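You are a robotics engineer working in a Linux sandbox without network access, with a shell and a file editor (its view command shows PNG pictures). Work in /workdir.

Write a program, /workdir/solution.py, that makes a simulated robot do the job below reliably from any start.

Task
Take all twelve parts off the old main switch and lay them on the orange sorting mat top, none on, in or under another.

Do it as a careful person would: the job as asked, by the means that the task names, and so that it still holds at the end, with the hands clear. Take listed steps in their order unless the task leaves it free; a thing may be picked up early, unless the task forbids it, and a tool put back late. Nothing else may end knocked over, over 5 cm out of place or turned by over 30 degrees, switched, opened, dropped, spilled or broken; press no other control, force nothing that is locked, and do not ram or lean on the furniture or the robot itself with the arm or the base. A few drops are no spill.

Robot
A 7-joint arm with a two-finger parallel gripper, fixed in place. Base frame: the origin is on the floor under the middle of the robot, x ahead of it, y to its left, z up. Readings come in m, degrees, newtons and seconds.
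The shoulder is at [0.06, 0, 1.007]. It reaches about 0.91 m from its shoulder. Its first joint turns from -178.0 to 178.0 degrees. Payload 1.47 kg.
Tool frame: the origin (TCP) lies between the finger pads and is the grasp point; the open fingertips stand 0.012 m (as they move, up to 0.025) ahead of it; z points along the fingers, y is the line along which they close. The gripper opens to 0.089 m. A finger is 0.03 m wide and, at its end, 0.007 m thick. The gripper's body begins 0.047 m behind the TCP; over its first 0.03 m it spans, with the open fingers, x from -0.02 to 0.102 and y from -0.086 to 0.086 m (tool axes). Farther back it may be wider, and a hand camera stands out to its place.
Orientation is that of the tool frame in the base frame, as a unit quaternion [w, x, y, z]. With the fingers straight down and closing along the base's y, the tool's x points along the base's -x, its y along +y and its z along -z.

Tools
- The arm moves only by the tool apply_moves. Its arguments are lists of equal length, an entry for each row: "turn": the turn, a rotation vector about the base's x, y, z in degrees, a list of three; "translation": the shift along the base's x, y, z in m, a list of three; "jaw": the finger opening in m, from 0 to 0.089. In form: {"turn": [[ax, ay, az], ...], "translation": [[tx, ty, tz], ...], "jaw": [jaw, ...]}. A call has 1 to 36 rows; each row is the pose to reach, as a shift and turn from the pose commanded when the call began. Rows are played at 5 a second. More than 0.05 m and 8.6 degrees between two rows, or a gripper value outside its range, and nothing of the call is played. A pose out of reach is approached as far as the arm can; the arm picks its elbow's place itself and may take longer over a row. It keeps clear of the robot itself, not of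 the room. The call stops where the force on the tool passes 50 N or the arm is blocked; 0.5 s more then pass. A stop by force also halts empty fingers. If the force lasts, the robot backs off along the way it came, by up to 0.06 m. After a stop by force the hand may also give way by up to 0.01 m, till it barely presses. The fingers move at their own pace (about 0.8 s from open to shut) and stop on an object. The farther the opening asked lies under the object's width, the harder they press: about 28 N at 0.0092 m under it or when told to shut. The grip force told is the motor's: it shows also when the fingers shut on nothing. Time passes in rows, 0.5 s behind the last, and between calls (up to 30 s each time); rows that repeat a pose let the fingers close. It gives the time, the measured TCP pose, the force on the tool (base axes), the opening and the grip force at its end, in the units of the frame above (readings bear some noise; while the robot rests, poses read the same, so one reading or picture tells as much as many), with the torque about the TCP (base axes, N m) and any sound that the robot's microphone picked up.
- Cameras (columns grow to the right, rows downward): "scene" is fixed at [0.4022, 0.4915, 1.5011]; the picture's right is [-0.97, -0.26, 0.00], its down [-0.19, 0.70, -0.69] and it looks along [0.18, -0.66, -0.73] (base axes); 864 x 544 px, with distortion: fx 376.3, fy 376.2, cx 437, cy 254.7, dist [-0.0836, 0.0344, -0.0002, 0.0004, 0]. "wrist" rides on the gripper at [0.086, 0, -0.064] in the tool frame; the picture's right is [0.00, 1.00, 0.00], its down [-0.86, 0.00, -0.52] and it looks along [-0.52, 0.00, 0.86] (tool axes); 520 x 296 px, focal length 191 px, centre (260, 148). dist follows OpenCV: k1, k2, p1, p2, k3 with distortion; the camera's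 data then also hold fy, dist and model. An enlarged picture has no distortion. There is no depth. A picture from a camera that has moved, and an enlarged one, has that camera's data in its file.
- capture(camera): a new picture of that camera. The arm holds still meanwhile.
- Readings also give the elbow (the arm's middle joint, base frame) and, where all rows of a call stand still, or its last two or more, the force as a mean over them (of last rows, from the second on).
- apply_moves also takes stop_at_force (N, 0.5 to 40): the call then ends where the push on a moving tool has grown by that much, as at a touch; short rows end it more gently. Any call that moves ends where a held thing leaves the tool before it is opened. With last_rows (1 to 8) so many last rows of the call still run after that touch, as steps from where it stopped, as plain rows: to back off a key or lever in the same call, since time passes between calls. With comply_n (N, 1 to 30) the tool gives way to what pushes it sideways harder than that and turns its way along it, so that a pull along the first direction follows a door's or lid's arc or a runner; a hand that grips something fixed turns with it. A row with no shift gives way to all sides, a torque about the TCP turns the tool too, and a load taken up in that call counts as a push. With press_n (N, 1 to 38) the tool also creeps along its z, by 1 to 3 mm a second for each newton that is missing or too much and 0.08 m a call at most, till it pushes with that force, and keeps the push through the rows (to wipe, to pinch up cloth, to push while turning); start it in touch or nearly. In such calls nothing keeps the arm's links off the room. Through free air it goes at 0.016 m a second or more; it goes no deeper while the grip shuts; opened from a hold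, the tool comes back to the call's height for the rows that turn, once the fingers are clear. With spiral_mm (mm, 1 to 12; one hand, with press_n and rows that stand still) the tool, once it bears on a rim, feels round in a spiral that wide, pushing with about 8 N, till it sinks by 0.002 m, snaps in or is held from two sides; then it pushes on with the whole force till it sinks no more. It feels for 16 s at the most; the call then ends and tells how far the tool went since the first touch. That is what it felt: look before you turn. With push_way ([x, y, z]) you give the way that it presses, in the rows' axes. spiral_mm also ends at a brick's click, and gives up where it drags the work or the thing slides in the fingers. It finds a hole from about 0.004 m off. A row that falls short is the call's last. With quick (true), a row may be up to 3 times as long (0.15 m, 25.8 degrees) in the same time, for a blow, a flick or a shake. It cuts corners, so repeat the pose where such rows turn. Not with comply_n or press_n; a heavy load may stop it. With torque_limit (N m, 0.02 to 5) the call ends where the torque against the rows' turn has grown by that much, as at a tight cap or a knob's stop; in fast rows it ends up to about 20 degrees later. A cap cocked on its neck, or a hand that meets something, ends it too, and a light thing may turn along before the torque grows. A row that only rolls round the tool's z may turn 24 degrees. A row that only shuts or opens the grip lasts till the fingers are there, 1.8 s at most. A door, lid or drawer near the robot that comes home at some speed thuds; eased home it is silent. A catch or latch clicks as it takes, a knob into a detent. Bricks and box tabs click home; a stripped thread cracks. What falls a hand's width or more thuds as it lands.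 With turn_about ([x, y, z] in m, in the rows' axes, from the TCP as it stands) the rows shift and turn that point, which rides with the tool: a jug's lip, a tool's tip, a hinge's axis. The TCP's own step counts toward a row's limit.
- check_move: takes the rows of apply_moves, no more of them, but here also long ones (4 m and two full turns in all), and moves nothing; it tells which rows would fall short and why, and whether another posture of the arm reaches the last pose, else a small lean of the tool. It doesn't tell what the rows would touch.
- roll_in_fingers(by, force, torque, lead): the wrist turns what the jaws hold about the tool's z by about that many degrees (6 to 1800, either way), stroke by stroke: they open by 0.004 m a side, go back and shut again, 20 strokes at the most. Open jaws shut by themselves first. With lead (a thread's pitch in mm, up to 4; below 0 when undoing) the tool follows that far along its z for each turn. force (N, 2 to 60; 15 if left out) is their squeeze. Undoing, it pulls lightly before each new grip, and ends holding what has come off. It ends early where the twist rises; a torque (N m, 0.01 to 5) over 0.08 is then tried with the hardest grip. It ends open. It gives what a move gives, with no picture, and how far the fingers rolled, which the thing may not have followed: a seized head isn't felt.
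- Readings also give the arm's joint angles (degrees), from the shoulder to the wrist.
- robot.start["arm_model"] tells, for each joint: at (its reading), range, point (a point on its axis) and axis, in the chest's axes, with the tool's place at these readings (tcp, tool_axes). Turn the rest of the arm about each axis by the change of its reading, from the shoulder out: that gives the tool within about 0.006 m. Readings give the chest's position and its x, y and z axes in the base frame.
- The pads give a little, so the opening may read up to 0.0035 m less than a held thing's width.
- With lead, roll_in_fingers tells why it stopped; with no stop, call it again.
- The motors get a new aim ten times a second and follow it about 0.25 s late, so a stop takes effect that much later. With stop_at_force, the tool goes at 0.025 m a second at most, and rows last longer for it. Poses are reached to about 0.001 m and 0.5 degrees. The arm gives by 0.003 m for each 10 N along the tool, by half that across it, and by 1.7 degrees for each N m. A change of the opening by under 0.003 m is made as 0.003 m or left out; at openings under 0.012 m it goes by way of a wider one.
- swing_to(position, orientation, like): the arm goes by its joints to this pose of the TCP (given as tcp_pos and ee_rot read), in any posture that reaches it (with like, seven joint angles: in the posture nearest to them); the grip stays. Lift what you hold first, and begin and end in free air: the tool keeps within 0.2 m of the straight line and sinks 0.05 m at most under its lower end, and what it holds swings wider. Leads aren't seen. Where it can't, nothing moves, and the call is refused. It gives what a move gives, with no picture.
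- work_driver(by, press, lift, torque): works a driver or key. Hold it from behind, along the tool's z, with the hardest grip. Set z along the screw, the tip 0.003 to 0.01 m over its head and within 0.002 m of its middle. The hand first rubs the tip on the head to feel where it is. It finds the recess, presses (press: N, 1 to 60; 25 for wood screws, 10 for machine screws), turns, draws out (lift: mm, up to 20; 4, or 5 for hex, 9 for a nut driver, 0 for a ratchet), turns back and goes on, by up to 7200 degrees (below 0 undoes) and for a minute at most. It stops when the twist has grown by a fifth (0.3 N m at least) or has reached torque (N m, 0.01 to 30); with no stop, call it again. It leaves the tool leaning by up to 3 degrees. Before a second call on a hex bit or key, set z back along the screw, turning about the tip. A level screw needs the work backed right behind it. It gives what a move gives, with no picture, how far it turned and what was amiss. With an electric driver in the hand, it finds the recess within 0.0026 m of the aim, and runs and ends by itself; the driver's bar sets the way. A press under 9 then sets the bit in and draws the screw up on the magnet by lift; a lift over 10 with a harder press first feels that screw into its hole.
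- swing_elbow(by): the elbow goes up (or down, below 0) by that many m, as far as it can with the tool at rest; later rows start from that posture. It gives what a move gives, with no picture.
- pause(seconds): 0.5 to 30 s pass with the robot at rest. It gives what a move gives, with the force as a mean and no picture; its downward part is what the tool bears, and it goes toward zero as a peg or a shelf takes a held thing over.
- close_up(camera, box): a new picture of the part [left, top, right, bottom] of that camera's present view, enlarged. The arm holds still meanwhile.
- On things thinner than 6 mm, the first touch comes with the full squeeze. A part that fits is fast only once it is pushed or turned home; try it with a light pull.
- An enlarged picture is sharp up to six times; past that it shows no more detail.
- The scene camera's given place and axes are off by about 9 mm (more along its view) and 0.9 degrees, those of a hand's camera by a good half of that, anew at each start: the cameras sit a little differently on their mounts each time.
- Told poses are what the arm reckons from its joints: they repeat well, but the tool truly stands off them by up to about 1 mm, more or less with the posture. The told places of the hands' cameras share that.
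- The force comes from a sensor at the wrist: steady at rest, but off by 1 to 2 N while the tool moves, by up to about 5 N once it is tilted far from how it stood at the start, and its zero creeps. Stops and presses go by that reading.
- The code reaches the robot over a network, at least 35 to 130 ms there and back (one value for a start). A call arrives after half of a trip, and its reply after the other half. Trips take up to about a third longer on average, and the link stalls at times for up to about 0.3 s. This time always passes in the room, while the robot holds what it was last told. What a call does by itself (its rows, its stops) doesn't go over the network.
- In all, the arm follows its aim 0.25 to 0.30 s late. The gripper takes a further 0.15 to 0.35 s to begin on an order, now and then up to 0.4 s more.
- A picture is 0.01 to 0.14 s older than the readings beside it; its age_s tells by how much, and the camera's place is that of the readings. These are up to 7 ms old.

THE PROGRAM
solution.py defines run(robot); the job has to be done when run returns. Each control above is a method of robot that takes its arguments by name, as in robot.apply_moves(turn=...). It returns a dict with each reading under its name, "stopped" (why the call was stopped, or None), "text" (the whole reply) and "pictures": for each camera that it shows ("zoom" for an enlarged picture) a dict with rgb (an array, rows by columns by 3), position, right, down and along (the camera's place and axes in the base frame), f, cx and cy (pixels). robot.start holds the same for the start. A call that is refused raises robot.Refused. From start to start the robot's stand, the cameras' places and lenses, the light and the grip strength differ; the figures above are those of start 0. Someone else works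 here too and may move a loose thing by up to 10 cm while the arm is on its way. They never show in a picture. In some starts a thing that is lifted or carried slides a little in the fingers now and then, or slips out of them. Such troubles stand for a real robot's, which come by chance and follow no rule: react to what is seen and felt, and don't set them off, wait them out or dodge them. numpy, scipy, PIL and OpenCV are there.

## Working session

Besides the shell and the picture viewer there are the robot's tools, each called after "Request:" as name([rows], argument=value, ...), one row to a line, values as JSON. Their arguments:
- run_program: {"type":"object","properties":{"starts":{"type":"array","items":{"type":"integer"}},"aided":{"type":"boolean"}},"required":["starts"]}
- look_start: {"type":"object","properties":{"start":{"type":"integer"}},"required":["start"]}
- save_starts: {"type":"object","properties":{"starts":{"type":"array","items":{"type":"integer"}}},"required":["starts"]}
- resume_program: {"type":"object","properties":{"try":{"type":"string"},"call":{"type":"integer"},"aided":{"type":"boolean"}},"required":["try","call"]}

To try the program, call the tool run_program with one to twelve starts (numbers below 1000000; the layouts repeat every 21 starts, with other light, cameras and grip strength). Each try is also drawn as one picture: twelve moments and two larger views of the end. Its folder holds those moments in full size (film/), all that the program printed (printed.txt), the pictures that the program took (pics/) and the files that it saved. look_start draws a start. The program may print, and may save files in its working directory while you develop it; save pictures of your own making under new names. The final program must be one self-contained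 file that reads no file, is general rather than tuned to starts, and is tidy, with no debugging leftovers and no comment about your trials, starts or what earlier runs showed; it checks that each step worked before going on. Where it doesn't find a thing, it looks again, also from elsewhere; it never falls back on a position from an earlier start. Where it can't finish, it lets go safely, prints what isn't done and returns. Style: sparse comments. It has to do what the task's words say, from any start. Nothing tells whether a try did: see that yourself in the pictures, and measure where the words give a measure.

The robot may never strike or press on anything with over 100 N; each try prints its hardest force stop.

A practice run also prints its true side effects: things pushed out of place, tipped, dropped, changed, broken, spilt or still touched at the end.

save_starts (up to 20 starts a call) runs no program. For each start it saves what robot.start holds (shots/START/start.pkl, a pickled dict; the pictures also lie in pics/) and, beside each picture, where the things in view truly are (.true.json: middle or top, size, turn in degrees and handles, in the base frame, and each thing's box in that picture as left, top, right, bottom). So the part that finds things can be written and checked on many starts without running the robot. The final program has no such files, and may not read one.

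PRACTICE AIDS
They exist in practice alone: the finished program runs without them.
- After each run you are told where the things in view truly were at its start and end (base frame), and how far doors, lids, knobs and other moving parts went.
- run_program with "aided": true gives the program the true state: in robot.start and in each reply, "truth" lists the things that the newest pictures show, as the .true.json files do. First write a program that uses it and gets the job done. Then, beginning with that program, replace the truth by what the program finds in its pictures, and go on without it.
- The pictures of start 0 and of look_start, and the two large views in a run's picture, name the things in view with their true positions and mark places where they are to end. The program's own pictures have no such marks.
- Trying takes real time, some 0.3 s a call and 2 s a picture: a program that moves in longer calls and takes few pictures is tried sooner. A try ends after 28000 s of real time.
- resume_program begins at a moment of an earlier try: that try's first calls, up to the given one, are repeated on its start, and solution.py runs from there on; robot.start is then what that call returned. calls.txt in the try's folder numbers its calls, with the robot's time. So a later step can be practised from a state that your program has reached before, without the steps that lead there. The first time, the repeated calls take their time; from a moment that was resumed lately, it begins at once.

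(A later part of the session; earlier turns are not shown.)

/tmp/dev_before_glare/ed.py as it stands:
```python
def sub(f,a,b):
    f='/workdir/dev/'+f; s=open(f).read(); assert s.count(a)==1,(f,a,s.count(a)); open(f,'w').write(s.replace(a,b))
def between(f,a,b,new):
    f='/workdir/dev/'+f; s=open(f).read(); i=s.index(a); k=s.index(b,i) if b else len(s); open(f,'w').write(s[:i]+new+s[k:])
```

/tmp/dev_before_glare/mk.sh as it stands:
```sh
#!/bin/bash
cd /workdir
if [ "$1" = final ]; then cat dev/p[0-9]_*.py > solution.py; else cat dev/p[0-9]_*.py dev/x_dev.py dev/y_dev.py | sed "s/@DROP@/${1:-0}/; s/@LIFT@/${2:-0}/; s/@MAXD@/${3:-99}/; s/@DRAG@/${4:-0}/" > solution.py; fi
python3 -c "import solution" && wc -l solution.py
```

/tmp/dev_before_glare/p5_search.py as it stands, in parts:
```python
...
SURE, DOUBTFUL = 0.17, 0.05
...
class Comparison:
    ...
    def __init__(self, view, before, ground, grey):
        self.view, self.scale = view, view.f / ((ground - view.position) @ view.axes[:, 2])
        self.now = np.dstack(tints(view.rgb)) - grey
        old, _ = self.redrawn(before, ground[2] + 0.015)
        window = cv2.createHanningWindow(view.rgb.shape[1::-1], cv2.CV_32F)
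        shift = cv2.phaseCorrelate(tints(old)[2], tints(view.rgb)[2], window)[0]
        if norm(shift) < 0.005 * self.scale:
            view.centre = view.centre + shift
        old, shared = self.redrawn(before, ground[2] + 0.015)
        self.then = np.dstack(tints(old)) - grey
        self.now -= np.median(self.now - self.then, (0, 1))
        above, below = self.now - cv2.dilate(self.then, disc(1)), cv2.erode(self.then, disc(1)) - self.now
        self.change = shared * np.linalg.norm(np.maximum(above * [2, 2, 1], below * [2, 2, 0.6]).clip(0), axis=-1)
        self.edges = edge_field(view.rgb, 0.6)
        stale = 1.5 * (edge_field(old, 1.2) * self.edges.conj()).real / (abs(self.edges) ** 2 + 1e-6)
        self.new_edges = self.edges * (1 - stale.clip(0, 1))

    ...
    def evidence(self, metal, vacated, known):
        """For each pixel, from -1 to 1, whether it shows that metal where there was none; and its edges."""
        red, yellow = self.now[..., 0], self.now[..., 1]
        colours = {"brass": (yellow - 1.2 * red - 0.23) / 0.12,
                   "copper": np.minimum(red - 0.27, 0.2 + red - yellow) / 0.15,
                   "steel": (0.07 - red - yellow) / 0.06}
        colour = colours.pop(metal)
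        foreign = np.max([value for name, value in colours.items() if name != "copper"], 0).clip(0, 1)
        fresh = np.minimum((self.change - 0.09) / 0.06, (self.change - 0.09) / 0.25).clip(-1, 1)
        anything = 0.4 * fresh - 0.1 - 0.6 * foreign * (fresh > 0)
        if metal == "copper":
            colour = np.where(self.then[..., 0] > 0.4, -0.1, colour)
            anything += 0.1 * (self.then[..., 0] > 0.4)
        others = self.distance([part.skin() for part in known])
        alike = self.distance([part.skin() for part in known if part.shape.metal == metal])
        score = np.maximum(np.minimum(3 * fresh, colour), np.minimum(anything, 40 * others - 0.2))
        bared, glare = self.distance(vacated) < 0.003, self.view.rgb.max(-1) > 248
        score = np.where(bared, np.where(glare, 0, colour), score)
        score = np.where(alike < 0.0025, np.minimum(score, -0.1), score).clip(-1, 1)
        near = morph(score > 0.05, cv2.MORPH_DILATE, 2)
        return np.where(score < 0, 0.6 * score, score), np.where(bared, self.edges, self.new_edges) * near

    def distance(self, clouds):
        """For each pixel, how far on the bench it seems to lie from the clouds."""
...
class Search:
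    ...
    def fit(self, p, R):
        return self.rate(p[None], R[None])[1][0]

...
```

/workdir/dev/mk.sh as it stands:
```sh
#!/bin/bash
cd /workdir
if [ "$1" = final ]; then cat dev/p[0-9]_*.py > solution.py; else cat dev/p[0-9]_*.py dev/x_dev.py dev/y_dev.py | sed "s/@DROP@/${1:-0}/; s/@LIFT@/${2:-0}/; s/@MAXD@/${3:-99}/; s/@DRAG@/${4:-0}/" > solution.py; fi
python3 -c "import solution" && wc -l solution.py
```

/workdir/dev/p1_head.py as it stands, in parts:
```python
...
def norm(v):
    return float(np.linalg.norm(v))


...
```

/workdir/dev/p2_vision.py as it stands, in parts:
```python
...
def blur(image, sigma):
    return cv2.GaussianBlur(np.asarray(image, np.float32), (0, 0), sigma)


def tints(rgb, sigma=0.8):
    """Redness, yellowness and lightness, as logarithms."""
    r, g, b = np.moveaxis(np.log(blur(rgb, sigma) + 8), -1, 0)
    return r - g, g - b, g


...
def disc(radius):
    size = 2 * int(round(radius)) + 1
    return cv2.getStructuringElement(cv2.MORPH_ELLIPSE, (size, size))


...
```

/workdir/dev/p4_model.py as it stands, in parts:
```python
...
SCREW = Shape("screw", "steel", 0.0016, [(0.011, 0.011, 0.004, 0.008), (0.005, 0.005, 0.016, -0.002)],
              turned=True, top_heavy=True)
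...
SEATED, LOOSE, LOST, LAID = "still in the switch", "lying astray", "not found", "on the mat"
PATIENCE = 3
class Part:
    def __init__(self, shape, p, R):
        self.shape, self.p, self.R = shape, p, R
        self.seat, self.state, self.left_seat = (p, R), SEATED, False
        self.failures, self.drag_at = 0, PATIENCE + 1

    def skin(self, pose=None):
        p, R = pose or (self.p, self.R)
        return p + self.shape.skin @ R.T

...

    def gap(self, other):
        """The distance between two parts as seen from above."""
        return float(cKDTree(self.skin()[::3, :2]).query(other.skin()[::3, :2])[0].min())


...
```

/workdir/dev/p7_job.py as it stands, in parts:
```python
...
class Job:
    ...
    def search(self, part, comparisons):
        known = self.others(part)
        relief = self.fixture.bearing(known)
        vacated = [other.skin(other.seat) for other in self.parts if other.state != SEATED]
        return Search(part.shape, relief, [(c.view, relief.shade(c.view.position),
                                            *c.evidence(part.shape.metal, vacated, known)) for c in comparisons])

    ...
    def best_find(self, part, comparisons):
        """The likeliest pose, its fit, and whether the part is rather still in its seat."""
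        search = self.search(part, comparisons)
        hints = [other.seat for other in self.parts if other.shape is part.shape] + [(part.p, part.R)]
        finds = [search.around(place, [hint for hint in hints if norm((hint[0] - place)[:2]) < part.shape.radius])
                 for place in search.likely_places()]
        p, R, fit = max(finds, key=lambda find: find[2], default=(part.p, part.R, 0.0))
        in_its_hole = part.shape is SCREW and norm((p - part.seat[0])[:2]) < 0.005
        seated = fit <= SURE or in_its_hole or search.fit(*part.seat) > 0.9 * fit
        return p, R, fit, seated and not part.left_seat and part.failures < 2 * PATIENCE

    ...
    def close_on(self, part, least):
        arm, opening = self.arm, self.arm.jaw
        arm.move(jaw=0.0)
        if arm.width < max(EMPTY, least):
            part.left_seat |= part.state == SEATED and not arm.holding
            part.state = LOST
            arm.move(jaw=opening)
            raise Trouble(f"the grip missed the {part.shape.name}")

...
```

View /workdir/m.png

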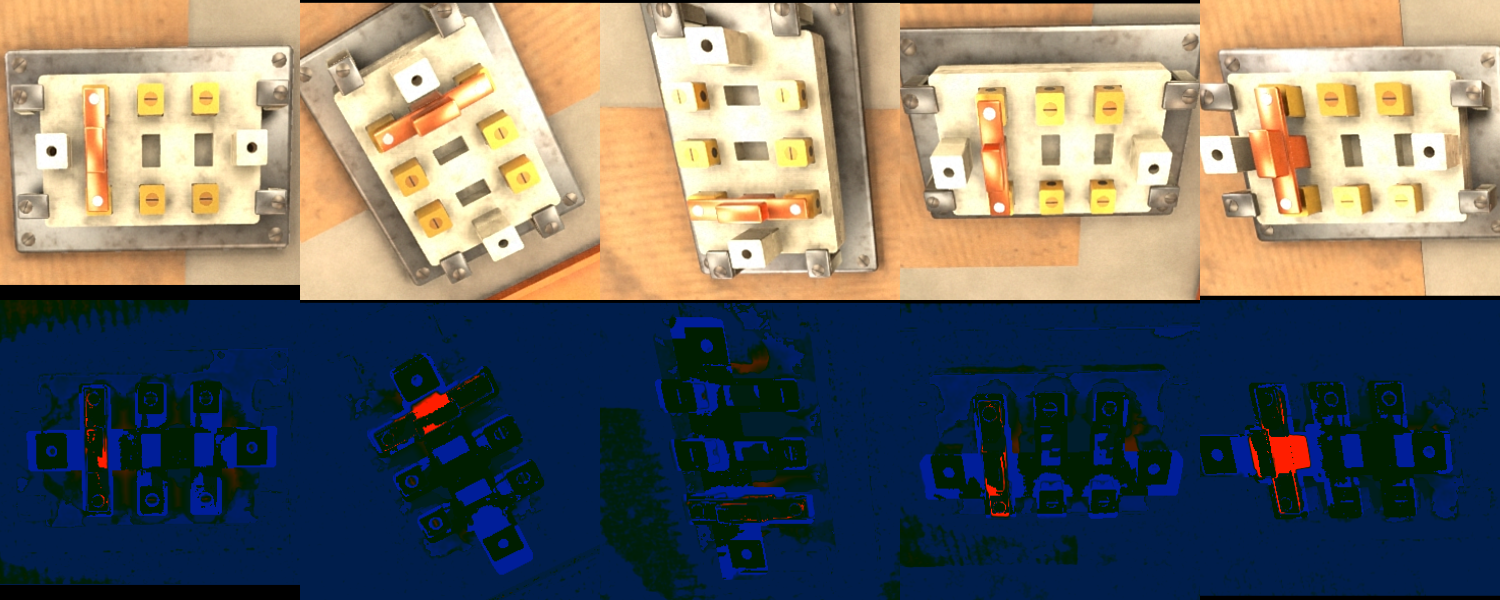

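```bash
cd /workdir && export OMP_NUM_THREADS=1 && cat dev/cases.py dev/ev.py; ls dev/*.pkl; cat > /tmp/e.py <<'E'
import sys; sys.path.insert(0,'dev')
from ed import *
sub('p5_search.py','''        self.then = np.dstack(tints(old)) - grey
        self.now -= np.median(self.now - self.then, (0, 1))
        above, below = self.now - cv2.dilate(self.then, disc(1)), cv2.erode(self.then, disc(1)) - self.now
''','''        then = np.dstack(tints(old)) - grey
        self.orange = (then[..., 0] > 0.4) | ((then[..., :2].sum(-1) > 0.4) & (blur(old[..., 0], 1) > 243))
        self.now -= np.median(self.now - then, (0, 1))
        above, below = self.now - cv2.dilate(then, disc(1)), cv2.erode(then, disc(1)) - self.now
''')
between('p5_search.py','''        if metal == "copper":''','''        score = np.where(alike''','''        # Copper cannot be told from a shadow on an orange ground, but no glare passes for it.
        camouflaged, in_glare = (self.orange, colour.clip(0)) if metal == "copper" else (False, 0)
        others = self.distance([part.skin() for part in known])
        alike = self.distance([part.skin() for part in known if part.shape.metal == metal])
        score = np.maximum(np.minimum(3 * fresh, np.where(camouflaged, -0.1, colour)),
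                           np.minimum(anything + 0.1 * camouflaged, 40 * others - 0.2))
        bared, glare = self.distance(vacated) < 0.003, self.view.rgb.max(-1) > 248
        score = np.where(bared, np.where(glare, in_glare, colour), score)
''')
sub('p4_model.py','''        self.failures, self.drag_at = 0, PATIENCE + 1
''','''        self.failures, self.drag_at, self.misses = 0, PATIENCE + 1, []
''')
sub('p4_model.py','''    def gap(self, other):''','''    def credit(self, p):
        """How far a find is still believed after the grips that came up empty there."""
        return 0.6 ** sum(norm(p - miss) < self.shape.radius for miss in self.misses)

    def gap(self, other):''')
between('p7_job.py','''        p, R, fit = max(finds,''','''        return p, R, fit, seated and''','''        p, R, fit = max(finds, key=lambda find: find[2] * part.credit(find[0]), default=(part.p, part.R, 0.0))
        in_its_hole = part.shape is SCREW and norm((p - part.seat[0])[:2]) < 0.005
        seated = in_its_hole or fit * part.credit(p) <= max(SURE, 1.1 * search.fit(*part.seat))
''')
sub('p7_job.py','''            part.left_seat |= part.state == SEATED and not arm.holding
''','''            if not arm.holding:
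                part.misses.append(part.p)
                part.left_seat |= part.state == SEATED
''')
E
cp dev/p5_search.py /tmp/p5_old.py; python3 /tmp/e.py
```

```text
# builds a list of distinct search cases with an honest prior state
from lib import *
import sys
def kind(t): return t['name'].split()[-1]
def case(f):
    j,st=rebuild(f)
    for k in range(sum(len(s[2]) for s in j.stations)): j.arm.look()
    T=[]
    for t in j.truth[::-1]:
        if kind(t) in('screw','strap','bridge','terminal') and not any(kind(u)==kind(t) and norm(np.subtract(u['centre'],t['centre']))<0.004 for u in T): T.append(t)
    states=[]
    for p in j.parts:
        m=[t for t in T if kind(t)==p.shape.name and norm(t['centre']-p.p)<(0.003 if p.state==SEATED else 0.007)+0.003*('start8' in f)]
        if p.state in(SEATED,LAID) and m: T.remove(m[0]); states.append(p.state)
        elif p.state==SEATED: states.append(SEATED)
        else: states.append(LOST)
    for name in('screw','strap','bridge','terminal'):
        if sum(kind(t)==name for t in T)>sum(s==LOST and p.shape.name==name for s,p in zip(states,j.parts)): return None
    return f,states,T
if __name__=='__main__':
    out=[];seen=set()
    for f in sorted(sum([glob.glob('runs/%s/look*.pkl'%a) for a in sys.argv[1:]],[]),key=lambda f:(os.path.dirname(f),int(os.path.basename(f)[4:-4]))):
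        try: c=case(f)
        except IndexError: continue
        if c is None: print('skip',f); continue
        key=(os.path.dirname(f),tuple(sorted((kind(t),*np.round(np.array(t['centre'])/0.004)) for t in c[2])))
        if key in seen: continue
        seen.add(key); out.append(c)
        print(len(out)-1,f[5:-4],[SEATS[k][0].name[:3] for k,s in enumerate(c[1]) if s==LOST],[(kind(t)[:3],t['centre'][2],t['tilt']) for t in c[2]])
    pickle.dump(out,open('dev/cases.pkl','wb'))
from lib import *
import sys
from multiprocessing import Pool
cv2.setNumThreads(1)
def kind(t): return t['name'].split()[-1]
C=pickle.load(open(os.environ.get('CASES','dev/cases.pkl'),'rb'))
def setup(i):
    f,states,T=C[i]; j,st=rebuild(f)
    for p,s in zip(j.parts,states):
        p.state=s
        p.left_seat=s!=SEATED
        if s==LOST: p.p,p.R=p.seat
    return j,[p for p in j.parts if p.state==LOST],T,np.array([0,0,-0.0035*('start8' in f)])
def one(i):
    j,lost,T,off=setup(i); t0=time.time(); j.look_around(); out='%2d %2.0fs'%(i,time.time()-t0); T=list(T); bad=0
    for p in lost:
        if p.state==LOST: continue
        t=min([t for t in T if kind(t)==p.shape.name],key=lambda t:norm(t['centre']-p.p),default=None)
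        e=norm(t['centre']+off-p.p) if t else 1
        if e<0.015: T.remove(t)
        bad+=e>0.004
        if os.environ.get('G') and p.state==LOOSE:
            rl=j.fixture.bearing(j.others(p)); p.failures=0; t1=time.time(); g=plan_grip(p,rl,0,j.random)
            out+=' [grip %s %.0fs]'%(g and 'w%.0f o%.0f lean%.0f'%(g[2]*1e3,g[3]*1e3,np.degrees(np.arccos(min(1,-g[1][2,2])))),time.time()-t1)
            if g is None:
                try: t1=time.time(); d=plan_drag(p,rl,0,j.random); out+=' [drag %s %.0fs]'%((d[2]*1e3).round(),time.time()-t1)
                except Trouble: out+=' [no drag]'
        out+=' | %s %.2f '%(p.shape.name[:3],getattr(p,'fit',0))+('%.0fmm%s %d/%d'%(e*1e3,'!'*(e>0.004),np.degrees(np.arccos(np.clip(p.R[2,2],-1,1))),t['tilt']) if e<0.015 else 'FALSE')
    if os.environ.get('PH') and not T and not bad:
        out+='  phantoms '+' '.join('%s %.2f'%(sh.name[:3],j.best_find(Part(sh,np.zeros(3),np.eye(3)),j.cs)[2]) for sh in (SCREW,BRIDGE,TERMINAL))
    return out+''.join(' | MISS '+kind(t)[:3] for t in T),bad+len(T)
if __name__=='__main__':
    r=Pool(2).map(one,[int(a) for a in sys.argv[1:]] or range(len(C)),1)
    print('\n'.join(x[0] for x in r if x[1] or not os.environ.get('Q'))); print('bad',sum(x[1] for x in r))
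dev/cases.pkl
dev/cases13.pkl
```

```bash
cd /workdir && export OMP_NUM_THREADS=1 && cp dev/cases.pkl dev/cases_old.pkl && python3 dev/cases.py '025_*' '026_*' '019_*' '018_*' | cut -c1-130 | awk '{printf "%s; ", $0} END{print ""}' | sed "s/'//g; s/_start/_/g; s/look//g" | cut -c1-4500; timeout 500 python3 dev/ev.py | awk '{printf "%s;  ", $0}'
```

```text
0 018_7/097 [bri] [(bri, 0.804, 60)]; 1 018_7/124 [bri] [(bri, 0.805, 60)]; 2 018_7/253 [bri, ter] [(bri, 0.804, 60), (ter, 0.765, 0)]; 3 018_7/350 [bri, ter] [(bri, 0.804, 60), (ter, 0.758, 90)]; 4 018_7/377 [bri, ter] [(bri, 0.804, 60), (ter, 0.758, 90)]; 5 018_7/411 [bri, ter] [(bri, 0.772, 0), (ter, 0.758, 90)]; 6 018_7/440 [ter, ter] [(ter, 0.757, 90), (ter, 0.758, 90)]; 7 018_7/468 [ter, ter] [(ter, 0.757, 90), (ter, 0.758, 90)]; 8 018_7/499 [ter, ter] [(ter, 0.761, 90), (ter, 0.758, 90)]; 9 018_7/529 [ter] [(ter, 0.758, 90)]; 10 018_8/121 [bri] [(bri, 0.763, 77)]; 11 018_8/149 [bri] [(bri, 0.76, 87)]; 12 018_8/181 [ter] [(ter, 0.761, 90)]; 13 018_8/223 [ter] [(ter, 0.782, 0)]; 14 018_8/255 [ter] [(ter, 0.761, 0)]; 15 018_8/283 [ter] [(ter, 0.761, 0)]; 16 018_8/349 [ter, ter] [(ter, 0.761, 0), (ter, 0.762, 90)]; 17 018_9/120 [bri] [(bri, 0.76, 87)]; 18 018_9/151 [ter] [(ter, 0.785, 53)]; 19 018_9/181 [ter, ter] [(ter, 0.785, 61), (ter, 0.785, 53)]; 20 018_9/247 [ter, ter, ter] [(ter, 0.785, 61), (ter, 0.761, 90), (ter, 0.785, 53)]; 21 018_9/279 [ter, ter] [(ter, 0.785, 61), (ter, 0.757, 90)]; 22 018_9/314 [ter] [(ter, 0.757, 90)]; 23 018_9/379 [ter, ter] [(ter, 0.791, 90), (ter, 0.757, 90)]; 24 018_9/414 [ter] [(ter, 0.791, 90)]; 25 018_9/444 [ter] [(ter, 0.79, 104)]; 26 019_30/097 [bri] [(bri, 0.789, 0)]; 27 019_32/085 [str] [(str, 0.81, 0)]; 28 019_35/097 [bri] [(bri, 0.76, 87)]; 29 019_38/050 [scr] [(scr, 0.761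, 60)]; 30 019_38/204 [ter] [(ter, 0.785, 62)]; 31 025_1050/050 [scr] [(scr, 0.754, 79)]; 32 025_1050/095 [scr, scr] [(scr, 0.754, 79), (scr, 0.758, 79)]; 33 025_1050/229 [scr, bri] [(scr, 0.754, 79), (bri, 0.772, 0)]; 34 025_1050/519 [scr] [(scr, 0.754, 79)]; 35 025_1050/547 [scr] [(scr, 0.754, 79)]; 36 025_1050/633 [scr] [(scr, 0.754, 79)]; 37 025_1050/662 [scr] [(scr, 0.754, 79)]; 38 025_1051/124 [str] [(str, 0.758, 0)]; 39 025_1067/050 [scr] [(scr, 0.814, 0)]; skip runs/025_1067/118.pkl; skip runs/025_1067/153.pkl; skip runs/025_1067/187.pkl; skip runs/025_1067/223.pkl; skip runs/025_1067/257.pkl; skip runs/025_1067/284.pkl; skip runs/025_1067/319.pkl; skip runs/025_1067/353.pkl; 40 025_1067/393 [scr] [(scr, 0.764, 18)]; 41 025_1069/087 [str] [(str, 0.758, 0)]; 42 025_1069/164 [ter] [(ter, 0.761, 0)]; 43 025_1069/196 [ter] [(ter, 0.765, 0)]; 44 026_1017/076 [scr] [(scr, 0.754, 79)]; 45 026_1017/173 [ter] [(ter, 0.782, 0)]; 46 026_1021/088 [str] [(str, 0.758, 0)]; 47 026_1021/119 [bri] [(bri, 0.789, 0)]; 48 026_1021/151 [bri] [(bri, 0.824, 0)]; 49 026_1021/183 [bri] [(bri, 0.76, 87)]; 50 026_1028/088 [str] [(str, 0.758, 0)]; 51 026_1028/184 [ter] [(ter, 0.782, 0)]; 52 026_1028/227 [ter] [(ter, 0.765, 0)]; 53 026_1050/051 [scr] [(scr, 0.76, 0)]; 54 026_1050/107 [scr] [(scr, 0.754, 79)]; 55 026_1050/170 [bri] [(bri, 0.786, 88)]; 56 026_1050/202 [bri, bri] [(bri, 0.786, 88), (bri, 0.763, 65)]; 57 026_1050/237 [bri] [(bri, 0.763, 65)]; 58 026_1050/267 [bri, ter] [(bri, 0.763, 65), (ter, 0.758, 90)]; 59 026_1050/366 [bri, ter] [(bri, 0.763, 67), (ter, 0.758, 90)]; 60 026_1067/087 [str] [(str, 0.81, 0)]; 61 026_1067/118 [str] [(str, 0.81, 0)]; 62 026_1067/204 [ter] [(ter, 0.786, 15)]; 63 026_1067/236 [ter] [(ter, 0.761, 90)]; 64 026_39/119 [bri] [(bri, 0.789, 0)]; 65 026_39/238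 [bri, ter] [(bri, 0.789, 0), (ter, 0.765, 0)]; 66 026_39/375 [bri] [(bri, 0.786, 87)]; 67 026_39/402 [bri, ter] [(bri, 0.786, 87), (ter, 0.781, 0)]; 
```

```bash
cd /workdir && export OMP_NUM_THREADS=1 && PH=1 python3 dev/ev.py > /tmp/ev1.txt 2>&1; awk '{printf "%s;  ", $0}' /tmp/ev1.txt | sed 's/phantoms/ph/g; s/ [0-9]*s |/ /g'
```

```text
Still running in the background as job /tmp/bash_jobs.1000/eb0fdded9228 (pid 7171).
```

```bash
cat /tmp/bash_jobs.1000/eb0fdded9228/stdout | sed 's/ph scr/ph/g; s/ bri \(-\?0\.[0-9]*\) ter/ \1/g; s/ 0\./ ./g; s/  */ /g'
```

```text
 0 bri .47 1mm 60/60 ph .09 .00 .00; 1 bri .45 1mm 59/60 ph .08 .00 .00; 2 bri .47 2mm 59/60 | ter .52 1mm 0/0 ph .08 .00 .02; 3 bri .48 1mm 59/60 | ter .61 2mm 91/90 ph .11 .00 .01; 4 bri .48 1mm 59/60 | ter .62 1mm 90/90 ph .06 .00 .02; 5 bri .30 1mm 3/0 | ter .62 1mm 88/90 ph .08 .03 .02; 6 ter .62 1mm 89/90 | ter .59 2mm 90/90 ph .10 .02 .02; 7 ter .63 1mm 90/90 | ter .60 1mm 87/90 ph .08 .03 .02; 8 ter .63 1mm 88/90 | ter .60 1mm 91/90 ph .06 .05 .02; 9 ter .62 2mm 90/90 ph .05 .03 .02; 10 bri .29 2mm 76/77 ph .05 .01 .04; 11 bri .35 1mm 89/87 ph .07 .00 .01; 12 ter .60 2mm 90/90 ph .08 .00 .05; 13 ter .50 1mm 0/0 ph .08 .00 .02; 14 ter .54 1mm 177/0 ph .05 .00 .02; 15 ter .54 1mm 2/0 ph .03 .00 .02; 16 ter .55 2mm 1/0 | ter .51 2mm 89/90 ph .05 .04 .03; 17 bri .43 2mm 86/87 ph .07 .00 -0.00; 18 ter .50 1mm 130/53 ph .07 .04 .00; 19 ter .50 2mm 50/53 | ter .61 2mm 61/61 ph .08 .00 .00; 20 ter .66 1mm 90/90 | ter .63 1mm 117/61 | ter .51 1mm 127/53 ph .06 .00 .03; 21 ter .68 2mm 91/90 | ter .61 2mm 117/61 ph .07 .00 .05; 22 ter .68 2mm 89/90 ph .06 .00 .03; 23 ter .69 2mm 92/90 | ter .62 1mm 89/90 ph .03 .00 .03; 24 ter .62 1mm 89/90 ph .03 .00 .03; 25 ter .57 3mm 104/104 ph .04 .00 .04; 26 bri .52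 2mm 1/0 ph .10 .00 .00; 27 str .54 1mm 178/0 ph .02 .00 .00; 28 bri .34 2mm 86/87 ph .05 .00 .00; 29 scr .36 1mm 62/60 ph .07 .00 .01; 30 ter .60 2mm 117/62 ph .05 .03 .04; 31 scr .30 1mm 78/79 ph .04 .00 .00; 32 scr .38 2mm 80/79 | scr .28 1mm 79/79 ph .05 -0.02 -0.04; 33 scr .28 2mm 79/79 | bri .38 1mm 0/0 ph .05 .05 .04; 34 scr .28 2mm 80/79 ph .11 .04 .04; 35 scr .28 2mm 77/79 ph .11 .05 .04; 36 scr .28 2mm 80/79 ph .08 .05 .03; 37 scr .27 2mm 77/79 ph .10 .05 .03; 38 str .55 1mm 1/0 ph .09 .00 .01; 39 MISS scr; 40 MISS scr; 41 str .62 1mm 179/0 ph .04 .00 .08; 42 ter .55 2mm 1/0 ph .10 .05 .11; 43 ter .53 2mm 179/0 ph .07 .05 .10; 44 scr .30 1mm 79/79 ph .03 .00 .00; 45 ter .56 1mm 4/0 ph .18 .05 .03; 46 str .61 2mm 1/0 ph .11 .00 .00; 47 bri .50 1mm 2/0 ph .13 .00 .00; 48 bri .45 1mm 1/0 ph .12 .00 .00; 49 bri .37 1mm 86/87 ph .13 .00 .00; 50 str .57 2mm 177/0 ph .08 .00 .00; 51 ter .55 1mm 3/0 ph .07 .05 .00; 52 ter .53 1mm 177/0 ph .08 .04 .02; 53 scr .39 1mm 1/0 ph .04 .00 -0.05; 54 scr .30 1mm 78/79 ph .00 .00 .00; 55 bri .53 1mm 87/88 ph .09 .07 .04; 56 bri .55 1mm 86/88 | bri .50 2mm 66/65 ph .04 .08 .05; 57 bri .51 1mm 67/65 ph .03 .02 .01; 58 bri .50 1mm 66/65 | ter .60 1mm 90/90 ph .05 .00 .05; 59 bri .52 1mm 69/67 | ter .65 1mm 90/90 ph .11 .07 .01; 60 str .54 2mm 1/0 ph .03 .00 .03; 61 str .52 3mm 1/0 ph .09 .00 .01; 62 ter .44 3mm 10/15 ph .09 .03 .03; 63 ter .60 3mm 89/90 ph .09 .03 .02; 64 bri .29 2mm 3/0 ph .12 .06 .02; 65 bri .29 2mm 3/0 | ter .50 2mm 0/0 ph .17 .04 .04; 66 bri .44 2mm 85/87 ph .17 .05 .04; 67 bri .46 3mm 88/87 | ter .31 2mm 176/0 ph .16 .04 .03; bad 2; 
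```

```bash
cd /workdir && dev/mk.sh 0.18 0.14 4
```

```text
1346 solution.py
```

Request:
run_program(starts=[39,1041,1046,1023,1071,1033,1074,1037], aided=true)

```text
start 39: the program ran to its end; ended at 1038 s after 309 calls; force stops 0; side effects: none; picture: runs/027_start39/film.png
truly, at the start (base frame, m): orange sorting mat top top [0.715, -0.285, 0.754], turned -90.0 degrees; steel strap middle [0.73, 0.0, 0.81], turned -90.0 degrees; brass terminal middle [0.703, 0.03, 0.781], turned -90.0 degrees; brass terminal middle [0.703, 0.0, 0.781], turned -90.0 degrees; brass terminal middle [0.703, -0.03, 0.781], turned -90.0 degrees; brass terminal middle [0.757, 0.03, 0.781], turned -90.0 degrees; brass terminal middle [0.757, 0.0, 0.781], turned -90.0 degrees; brass terminal middle [0.757, -0.03, 0.781], turned -90.0 degrees; copper bridge middle [0.73, 0.03, 0.788], turned -90.0 degrees; copper bridge middle [0.73, 0.0, 0.788], turned -90.0 degrees; copper bridge middle [0.73, -0.03, 0.788], turned -90.0 degrees; strap screw middle [0.73, 0.053, 0.808], turned -90.0 degrees; strap screw middle [0.73, -0.053, 0.808], turned -90.0 degrees; yellow cross screwdriver middle [0.733, 0.176, 0.862], turned -109.0 degrees
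truly, at the end (base frame, m): orange sorting mat top top [0.715, -0.285, 0.754], turned -90.0 degrees; steel strap middle [0.682, -0.356, 0.758], turned -90.0 degrees; brass terminal middle [0.79, -0.178, 0.765], turned -90.0 degrees; brass terminal middle [0.641, -0.201, 0.765], turned -90.0 degrees; brass terminal middle [0.629, -0.393, 0.765], turned 0.0 degrees; brass terminal middle [0.652, -0.16, 0.765], turned -1.0 degrees; brass terminal middle [0.629, -0.327, 0.765], turned 0.0 degrees; brass terminal middle [0.646, -0.255, 0.765], turned -90.0 degrees; copper bridge middle [0.805, -0.262, 0.76], turned 0.0 degrees; copper bridge middle [0.731, -0.25, 0.76], turned 0.0 degrees; copper bridge middle [0.754, -0.337, 0.76], turned -88.0 degrees; strap screw middle [0.704, -0.183, 0.758], turned -45.0 degrees; strap screw middle [0.801, -0.393, 0.758], turned 58.0 degrees

start 1041: the program ran to its end; ended at 1048 s after 328 calls; force stops 0; side effects: none; picture: runs/027_start1041/film.png
truly, at the start (base frame, m): orange sorting mat top top [0.615, -0.335, 0.754], turned -90.0 degrees; steel strap middle [0.63, -0.05, 0.81], turned -90.0 degrees; brass terminal middle [0.603, -0.02, 0.781], turned -90.0 degrees; brass terminal middle [0.603, -0.05, 0.781], turned -90.0 degrees; brass terminal middle [0.603, -0.08, 0.781], turned -90.0 degrees; brass terminal middle [0.657, -0.02, 0.781], turned -90.0 degrees; brass terminal middle [0.657, -0.05, 0.781], turned -90.0 degrees; brass terminal middle [0.657, -0.08, 0.781], turned -90.0 degrees; copper bridge middle [0.63, -0.02, 0.788], turned -90.0 degrees; copper bridge middle [0.63, -0.05, 0.788], turned -90.0 degrees; copper bridge middle [0.63, -0.08, 0.788], turned -90.0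 degrees; strap screw middle [0.63, 0.003, 0.808], turned -90.0 degrees; strap screw middle [0.63, -0.103, 0.808], turned -90.0 degrees
truly, at the end (base frame, m): orange sorting mat top top [0.615, -0.335, 0.754], turned -90.0 degrees; steel strap middle [0.639, -0.406, 0.758], turned -90.0 degrees; brass terminal middle [0.532, -0.383, 0.765], turned -90.0 degrees; brass terminal middle [0.585, -0.377, 0.765], turned -90.0 degrees; brass terminal middle [0.646, -0.226, 0.765], turned -90.0 degrees; brass terminal middle [0.622, -0.286, 0.765], turned -90.0 degrees; brass terminal middle [0.694, -0.25, 0.765], turned -90.0 degrees; brass terminal middle [0.561, -0.263, 0.765], turned -90.0 degrees; copper bridge middle [0.693, -0.31, 0.76], turned -89.0 degrees; copper bridge middle [0.567, -0.45, 0.76], turned -90.0 degrees; copper bridge middle [0.574, -0.331, 0.76], turned -89.0 degrees; strap screw middle [0.693, -0.458, 0.758], turned 177.0 degrees; strap screw middle [0.699, -0.406, 0.758], turned -2.0 degrees

start 1046: the program ran to its end; ended at 1155 s after 383 calls; force stops 0; side effects: none; picture: runs/027_start1046/film.png
truly, at the start (base frame, m): orange sorting mat top top [0.665, -0.235, 0.754], turned -90.0 degrees; steel strap middle [0.68, 0.05, 0.81], turned -90.0 degrees; brass terminal middle [0.653, 0.08, 0.781], turned -90.0 degrees; brass terminal middle [0.653, 0.05, 0.781], turned -90.0 degrees; brass terminal middle [0.653, 0.02, 0.781], turned -90.0 degrees; brass terminal middle [0.707, 0.08, 0.781], turned -90.0 degrees; brass terminal middle [0.707, 0.05, 0.781], turned -90.0 degrees; brass terminal middle [0.707, 0.02, 0.781], turned -90.0 degrees; copper bridge middle [0.68, 0.08, 0.788], turned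 -90.0 degrees; copper bridge middle [0.68, 0.05, 0.788], turned -90.0 degrees; copper bridge middle [0.68, 0.02, 0.788], turned -90.0 degrees; strap screw middle [0.68, 0.103, 0.808], turned -90.0 degrees; strap screw middle [0.68, -0.003, 0.808], turned -90.0 degrees; yellow cross screwdriver middle [0.683, 0.226, 0.862], turned -109.0 degrees
truly, at the end (base frame, m): orange sorting mat top top [0.665, -0.235, 0.754], turned -90.0 degrees; steel strap middle [0.728, -0.253, 0.758], turned -90.0 degrees; brass terminal middle [0.669, -0.117, 0.761], turned 90.0 degrees; brass terminal middle [0.661, -0.167, 0.765], turned -89.0 degrees; brass terminal middle [0.567, -0.344, 0.765], turned -179.0 degrees; brass terminal middle [0.579, -0.284, 0.765], turned -90.0 degrees; brass terminal middle [0.597, -0.218, 0.765], turned -90.0 degrees; brass terminal middle [0.663, -0.212, 0.765], turned -90.0 degrees; copper bridge middle [0.735, -0.133, 0.76], turned 180.0 degrees; copper bridge middle [0.657, -0.268, 0.76], turned -90.0 degrees; copper bridge middle [0.631, -0.338, 0.76], turned -180.0 degrees; strap screw middle [0.68, -0.361, 0.758], turned 1.0 degrees; strap screw middle [0.747, -0.356, 0.758], turned -2.0 degrees

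start 1023: the program ran to its end; ended at 966 s after 299 calls; force stops 0; side effects: none; picture: runs/027_start1023/film.png
truly, at the start (base frame, m): orange sorting mat top top [0.565, -0.285, 0.754], turned -90.0 degrees; steel strap middle [0.58, 0.0, 0.81], turned -90.0 degrees; brass terminal middle [0.553, 0.03, 0.781], turned -90.0 degrees; brass terminal middle [0.553, 0.0, 0.781], turned -90.0 degrees; brass terminal middle [0.553, -0.03, 0.781], turned -90.0 degrees; brass terminal middle [0.607, 0.03, 0.781], turned -90.0 degrees; brass terminal middle [0.607, 0.0, 0.781], turned -90.0 degrees; brass terminal middle [0.607, -0.03, 0.781], turned -90.0 degrees; copper bridge middle [0.58, 0.03, 0.788], turned -90.0 degrees; copper bridge middle [0.58, 0.0, 0.788], turned -90.0 degrees; copper bridge middle [0.58, -0.03, 0.788], turned -90.0 degrees; strap screw middle [0.58, 0.053, 0.808], turned -90.0 degrees; strap screw middle [0.58, -0.053, 0.808], turned -90.0 degrees; yellow cross screwdriver middle [0.583, 0.176, 0.862], turned -109.0 degrees
truly, at the end (base frame, m): orange sorting mat top top [0.565, -0.285, 0.754], turned -90.0 degrees; steel strap middle [0.586, -0.362, 0.758], turned -90.0 degrees; brass terminal middle [0.538, -0.318, 0.765], turned -90.0 degrees; brass terminal middle [0.646, -0.235, 0.765], turned -90.0 degrees; brass terminal middle [0.472, -0.337, 0.765], turned -90.0 degrees; brass terminal middle [0.58, -0.247, 0.765], turned -90.0 degrees; brass terminal middle [0.652, -0.355, 0.765], turned -90.0 degrees; brass terminal middle [0.647, -0.185, 0.765], turned 0.0 degrees; copper bridge middle [0.52, -0.399, 0.76], turned -89.0 degrees; copper bridge middle [0.559, -0.165, 0.76], turned -92.0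 degrees; copper bridge middle [0.514, -0.267, 0.76], turned -90.0 degrees; strap screw middle [0.648, -0.404, 0.758], turned 178.0 degrees; strap screw middle [0.625, -0.289, 0.758], turned 7.0 degrees

start 1071: the program ran to its end; ended at 966 s after 309 calls; force stops 0; side effects: none; picture: runs/027_start1071/film.png
truly, at the start (base frame, m): orange sorting mat top top [0.715, -0.185, 0.754], turned -90.0 degrees; steel strap middle [0.73, 0.1, 0.81], turned -90.0 degrees; brass terminal middle [0.703, 0.13, 0.781], turned -90.0 degrees; brass terminal middle [0.703, 0.1, 0.781], turned -90.0 degrees; brass terminal middle [0.703, 0.07, 0.781], turned -90.0 degrees; brass terminal middle [0.757, 0.13, 0.781], turned -90.0 degrees; brass terminal middle [0.757, 0.1, 0.781], turned -90.0 degrees; brass terminal middle [0.757, 0.07, 0.781], turned -90.0 degrees; copper bridge middle [0.73, 0.13, 0.788], turned -90.0 degrees; copper bridge middle [0.73, 0.1, 0.788], turned -90.0 degrees; copper bridge middle [0.73, 0.07, 0.788], turned -90.0 degrees
truly, at the end (base frame, m): orange sorting mat top top [0.715, -0.185, 0.754], turned -90.0 degrees; steel strap middle [0.711, -0.256, 0.758], turned -90.0 degrees; brass terminal middle [0.811, -0.122, 0.765], turned -90.0 degrees; brass terminal middle [0.693, -0.076, 0.765], turned -90.0 degrees; brass terminal middle [0.645, -0.184, 0.765], turned -90.0 degrees; brass terminal middle [0.657, -0.225, 0.765], turned -90.0 degrees; brass terminal middle [0.764, -0.075, 0.765], turned -89.0 degrees; brass terminal middle [0.645, -0.123, 0.765], turned -90.0 degrees; copper bridge middle [0.639, -0.299, 0.76], turned -90.0 degrees; copper bridge middle [0.777, -0.191, 0.76], turned -90.0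 degrees; copper bridge middle [0.717, -0.133, 0.76], turned -89.0 degrees; strap screw middle [0.771, -0.249, 0.758], turned 179.0 degrees; strap screw middle [0.765, -0.304, 0.758], turned 180.0 degrees

start 1033: the program ran to its end; ended at 1016 s after 326 calls; force stops 0; side effects: none; picture: runs/027_start1033/film.png
truly, at the start (base frame, m): orange sorting mat top top [0.565, -0.285, 0.754], turned -90.0 degrees; steel strap middle [0.58, 0.0, 0.81], turned -90.0 degrees; brass terminal middle [0.553, 0.03, 0.781], turned -90.0 degrees; brass terminal middle [0.553, 0.0, 0.781], turned -90.0 degrees; brass terminal middle [0.553, -0.03, 0.781], turned -90.0 degrees; brass terminal middle [0.607, 0.03, 0.781], turned -90.0 degrees; brass terminal middle [0.607, 0.0, 0.781], turned -90.0 degrees; brass terminal middle [0.607, -0.03, 0.781], turned -90.0 degrees; copper bridge middle [0.58, 0.03, 0.788], turned -90.0 degrees; copper bridge middle [0.58, 0.0, 0.788], turned -90.0 degrees; copper bridge middle [0.58, -0.03, 0.788], turned -90.0 degrees; strap screw middle [0.58, 0.053, 0.808], turned -90.0 degrees; strap screw middle [0.58, -0.053, 0.808], turned -90.0 degrees; yellow cross screwdriver middle [0.583, 0.176, 0.862], turned -109.0 degrees
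truly, at the end (base frame, m): orange sorting mat top top [0.565, -0.285, 0.754], turned -90.0 degrees; steel strap middle [0.611, -0.349, 0.758], turned -90.0 degrees; brass terminal middle [0.665, -0.338, 0.765], turned -90.0 degrees; brass terminal middle [0.551, -0.242, 0.765], turned -90.0 degrees; brass terminal middle [0.664, -0.26, 0.765], turned 0.0 degrees; brass terminal middle [0.557, -0.189, 0.761], turned -90.0 degrees; brass terminal middle [0.471, -0.35, 0.761], turned 180.0 degrees; brass terminal middle [0.545, -0.29, 0.765], turned -90.0 degrees; copper bridge middle [0.647, -0.177, 0.76], turned -91.0 degrees; copper bridge middle [0.539, -0.401, 0.76], turned -90.0 degrees; copper bridge middle [0.544, -0.346, 0.76], turned -92.0 degrees; strap screw middle [0.648, -0.403, 0.758], turned -1.0 degrees; strap screw middle [0.614, -0.23, 0.758], turned 118.0 degrees

start 1074: the program ran to its end; ended at 1128 s after 384 calls; force stops 0; side effects: none; picture: runs/027_start1074/film.png
truly, at the start (base frame, m): orange sorting mat top top [0.715, -0.335, 0.754], turned -90.0 degrees; steel strap middle [0.73, -0.05, 0.81], turned -90.0 degrees; brass terminal middle [0.703, -0.02, 0.781], turned -90.0 degrees; brass terminal middle [0.703, -0.05, 0.781], turned -90.0 degrees; brass terminal middle [0.703, -0.08, 0.781], turned -90.0 degrees; brass terminal middle [0.757, -0.02, 0.781], turned -90.0 degrees; brass terminal middle [0.757, -0.05, 0.781], turned -90.0 degrees; copper bridge middle [0.73, -0.02, 0.788], turned -90.0 degrees; copper bridge middle [0.73, -0.05, 0.788], turned -90.0 degrees; copper bridge middle [0.73, -0.08, 0.788], turned -90.0 degrees; yellow cross screwdriver middle [0.733, 0.126, 0.862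], turned -109.0 degrees
truly, at the end (base frame, m): orange sorting mat top top [0.715, -0.335, 0.754], turned -90.0 degrees; steel strap middle [0.646, -0.412, 0.758], turned -90.0 degrees; brass terminal middle [0.741, -0.209, 0.765], turned 0.0 degrees; brass terminal middle [0.675, -0.215, 0.765], turned -90.0 degrees; brass terminal middle [0.64, -0.311, 0.765], turned -90.0 degrees; brass terminal middle [0.612, -0.402, 0.761], turned 136.0 degrees; brass terminal middle [0.803, -0.263, 0.765], turned 0.0 degrees; brass terminal middle [0.639, -0.262, 0.765], turned -90.0 degrees; copper bridge middle [0.725, -0.262, 0.76], turned -85.0 degrees; copper bridge middle [0.729, -0.402, 0.76], turned -90.0 degrees; copper bridge middle [0.728, -0.319, 0.76], turned -90.0 degrees; strap screw middle [0.699, -0.454, 0.758], turned 178.0 degrees; strap screw middle [0.765, -0.443, 0.758], turned -89.0 degrees

start 1037: the program ran to its end; ended at 917 s after 278 calls; force stops 0; side effects: none; picture: runs/027_start1037/film.png
truly, at the start (base frame, m): orange sorting mat top top [0.565, -0.185, 0.754], turned -90.0 degrees; steel strap middle [0.58, 0.1, 0.81], turned -90.0 degrees; brass terminal middle [0.553, 0.13, 0.781], turned -90.0 degrees; brass terminal middle [0.553, 0.1, 0.781], turned -90.0 degrees; brass terminal middle [0.553, 0.07, 0.781], turned -90.0 degrees; brass terminal middle [0.607, 0.13, 0.781], turned -90.0 degrees; brass terminal middle [0.607, 0.1, 0.781], turned -90.0 degrees; brass terminal middle [0.607, 0.07, 0.781], turned -90.0 degrees; copper bridge middle [0.58, 0.13, 0.788], turned -90.0 degrees; copper bridge middle [0.58, 0.1, 0.788], turned -90.0 degrees; copper bridge middle [0.58, 0.07, 0.788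], turned -90.0 degrees; strap screw middle [0.58, 0.153, 0.808], turned -90.0 degrees; strap screw middle [0.58, 0.047, 0.808], turned -90.0 degrees
truly, at the end (base frame, m): orange sorting mat top top [0.565, -0.185, 0.754], turned -90.0 degrees; steel strap middle [0.586, -0.262, 0.758], turned -90.0 degrees; brass terminal middle [0.539, -0.178, 0.765], turned -90.0 degrees; brass terminal middle [0.52, -0.238, 0.765], turned -90.0 degrees; brass terminal middle [0.491, -0.172, 0.765], turned -90.0 degrees; brass terminal middle [0.467, -0.232, 0.765], turned -90.0 degrees; brass terminal middle [0.646, -0.063, 0.761], turned -90.0 degrees; brass terminal middle [0.646, -0.112, 0.765], turned -90.0 degrees; copper bridge middle [0.64, -0.168, 0.76], turned -90.0 degrees; copper bridge middle [0.515, -0.299, 0.76], turned -90.0 degrees; copper bridge middle [0.552, -0.099, 0.76], turned -90.0 degrees; strap screw middle [0.647, -0.25, 0.758], turned -3.0 degrees; strap screw middle [0.643, -0.304, 0.758], turned -2.0 degrees
```

```bash
cd /workdir && python3 dev/sum.py 027
```

```text
== 027_start1023 All twelve parts lie on the mat. | minfit [0.39, 0.4] maxerr 4.0 J3 125 F 3
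  0 scr seat f0 | DROP 2 of 40 | slipped
  0 scr astray z4 fit0.32 t79/79 e1 f0.5 | GRIP w11 o18 lean0 | DROP 13 of 21 | slipped
  3 bri seat f0 | DROP 9 of 10 | slipped
  4 bri seat f0 | DROP 9 of 27 | slipped
== 027_start1033 All twelve parts lie on the mat. | minfit [0.34, 0.38] maxerr 5.0 J3 66 F 3
  0 scr seat f0 | DROP 5 of 41 | slipped
  0 scr astray z9 fit0.39 t1/0 e1 f0.5 | GRIP w11 o22 lean0 | DROP 7 of 20 | slipped
  3 bri seat f0 | slipped
  9 ter seat f0 | slipped
  9 ter astray z14 fit0.53 t71/68 e1 f0.5 | GRIP w17 o28 lean6
  11 ter seat f0 | DROP 9 of 23 | slipped
  11 ter astray z6 fit0.64 t89/90 e1 f0.5 | GRIP w22 o29 lean0
== 027_start1037 All twelve parts lie on the mat. | minfit [0.33, 0.4] maxerr 2.0 J3 55 F 4
  3 bri seat f0 | slipped
  6 ter seat f0 | DROP 3 of 10 | slipped
  9 ter seat f0 | DROP 8 of 12 | slipped
  9 ter astray z9 fit0.59 t90/90 e3 f0.5 | GRIP w21 o26 lean0
== 027_start1041 All twelve parts lie on the mat. | minfit [0.37, 0.41] maxerr 8.0 J3 58 F 3
  0 scr seat f0 | DROP 0 of 3 | slipped
  3 bri seat f0 | DROP 8 of 9 | slipped
  8 ter seat f0 | DROP 4 of 23 | slipped
  8 ter astray z41 fit0.47 t3/0 e4 f0.5 | GRIP w15 o26 lean0 | DROP 1 of 6 | slipped
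  8 ter astray z41 fit0.50 t1/0 e4 f1.0 | GRIP w14 o25 lean0
== 027_start1046 All twelve parts lie on the mat. | minfit [0.43, 0.48] maxerr 3.0 J3 57 F 3
  0 scr seat f0 | DROP 1 of 3 | slipped
  1 scr seat f0 | DROP 17 of 41 | slipped
  1 scr astray z12 fit0.33 t64/66 e2 f0.5 | GRIP w11 o22 lean0
  5 bri seat f0 | DROP 9 of 10 | slipped
  5 bri astray z7 fit0.57 t88/87 e1 f0.5 | GRIP w17 o28 lean6 | slipped
  5 bri astray z7 fit0.57 t90/87 e1 f1.0 | GRIP w35 o42 lean0
  8 ter seat f0 | DROP 3 of 5 | slipped
  8 ter astray z38 fit0.49 t12/16 e2 f0.5 | GRIP w16 o27 lean12
  10 ter seat f0 | slipped
  10 ter astray z8 fit0.66 t89/90 e1 f0.5 | GRIP w16 o27 lean0
== 027_start1071 All twelve parts lie on the mat. | minfit [0.38, 0.43] maxerr 4.0 J3 38 F 3
  3 bri seat f0 | DROP 7 of 10 | slipped
  8 ter seat f0 | DROP 8 of 9 | slipped
  9 ter seat f0 | DROP 11 of 16 | slipped
  10 ter seat f0 | DROP 3 of 7 | slipped
== 027_start1074 All twelve parts lie on the mat. | minfit [0.38, 0.4] maxerr 3.0 J3 38 F 2
  3 bri seat f0 | DROP 15 of 21 | slipped
  5 bri seat f0 | slipped
  5 bri astray z42 fit0.54 t63/64 e1 f0.5 | GRIP w47 o54 lean6 | DROP 2 of 9 | slipped
  5 bri astray z44 fit0.53 t56/55 e1 f1.0 | GRIP w48 o55 lean0
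  11 ter seat f0 | DROP 4 of 31 | slipped
  11 ter astray z39 fit0.54 t90/90 e1 f0.5 | GRIP w22 o33 lean0 | slipped
  11 ter astray z8 fit0.59 t90/90 e1 f1.0 | GRIP w16 o27 lean0 | DROP 1 of 3 | slipped
  11 ter astray z8 fit0.60 t89/90 e1 f1.5 | GRIP w27 o38 lean0 | slipped
== 027_start39 All twelve parts lie on the mat. | minfit [0.32, 0.38] maxerr 6.0 J3 58 F 4
  0 scr seat f0 | DROP 3 of 25 | slipped
  0 scr astray z10 fit0.45 t2/0 e3 f0.5 | GRIP w11 o22 lean0
  1 scr seat f0 | DROP 10 of 39 | slipped
  1 scr astray z4 fit0.32 t78/79 e2 f0.5 | GRIP w19 o26 lean0 | DROP 5 of 21 | slipped
  4 bri seat f0 | DROP 5 of 7 | slipped
  4 bri astray z36 fit0.43 t85/87 e1 f0.5 | GRIP w35 o38 lean0
```

```bash
cd /workdir && cat dev/mk.sh && dev/mk.sh final && wc -l solution.py && awk 'length>120{print FILENAME": "FNR": "length}' solution.py; python3 -m pyflakes solution.py 2>&1 | head
```

```text
#!/bin/bash
cd /workdir
if [ "$1" = final ]; then cat dev/p[0-9]_*.py > solution.py; else cat dev/p[0-9]_*.py dev/x_dev.py dev/y_dev.py | sed "s/@DROP@/${1:-0}/; s/@LIFT@/${2:-0}/; s/@MAXD@/${3:-99}/; s/@DRAG@/${4:-0}/" > solution.py; fi
python3 -c "import solution" && wc -l solution.py
1263 solution.py
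1263 solution.py
python3.13: No module named pyflakes
```

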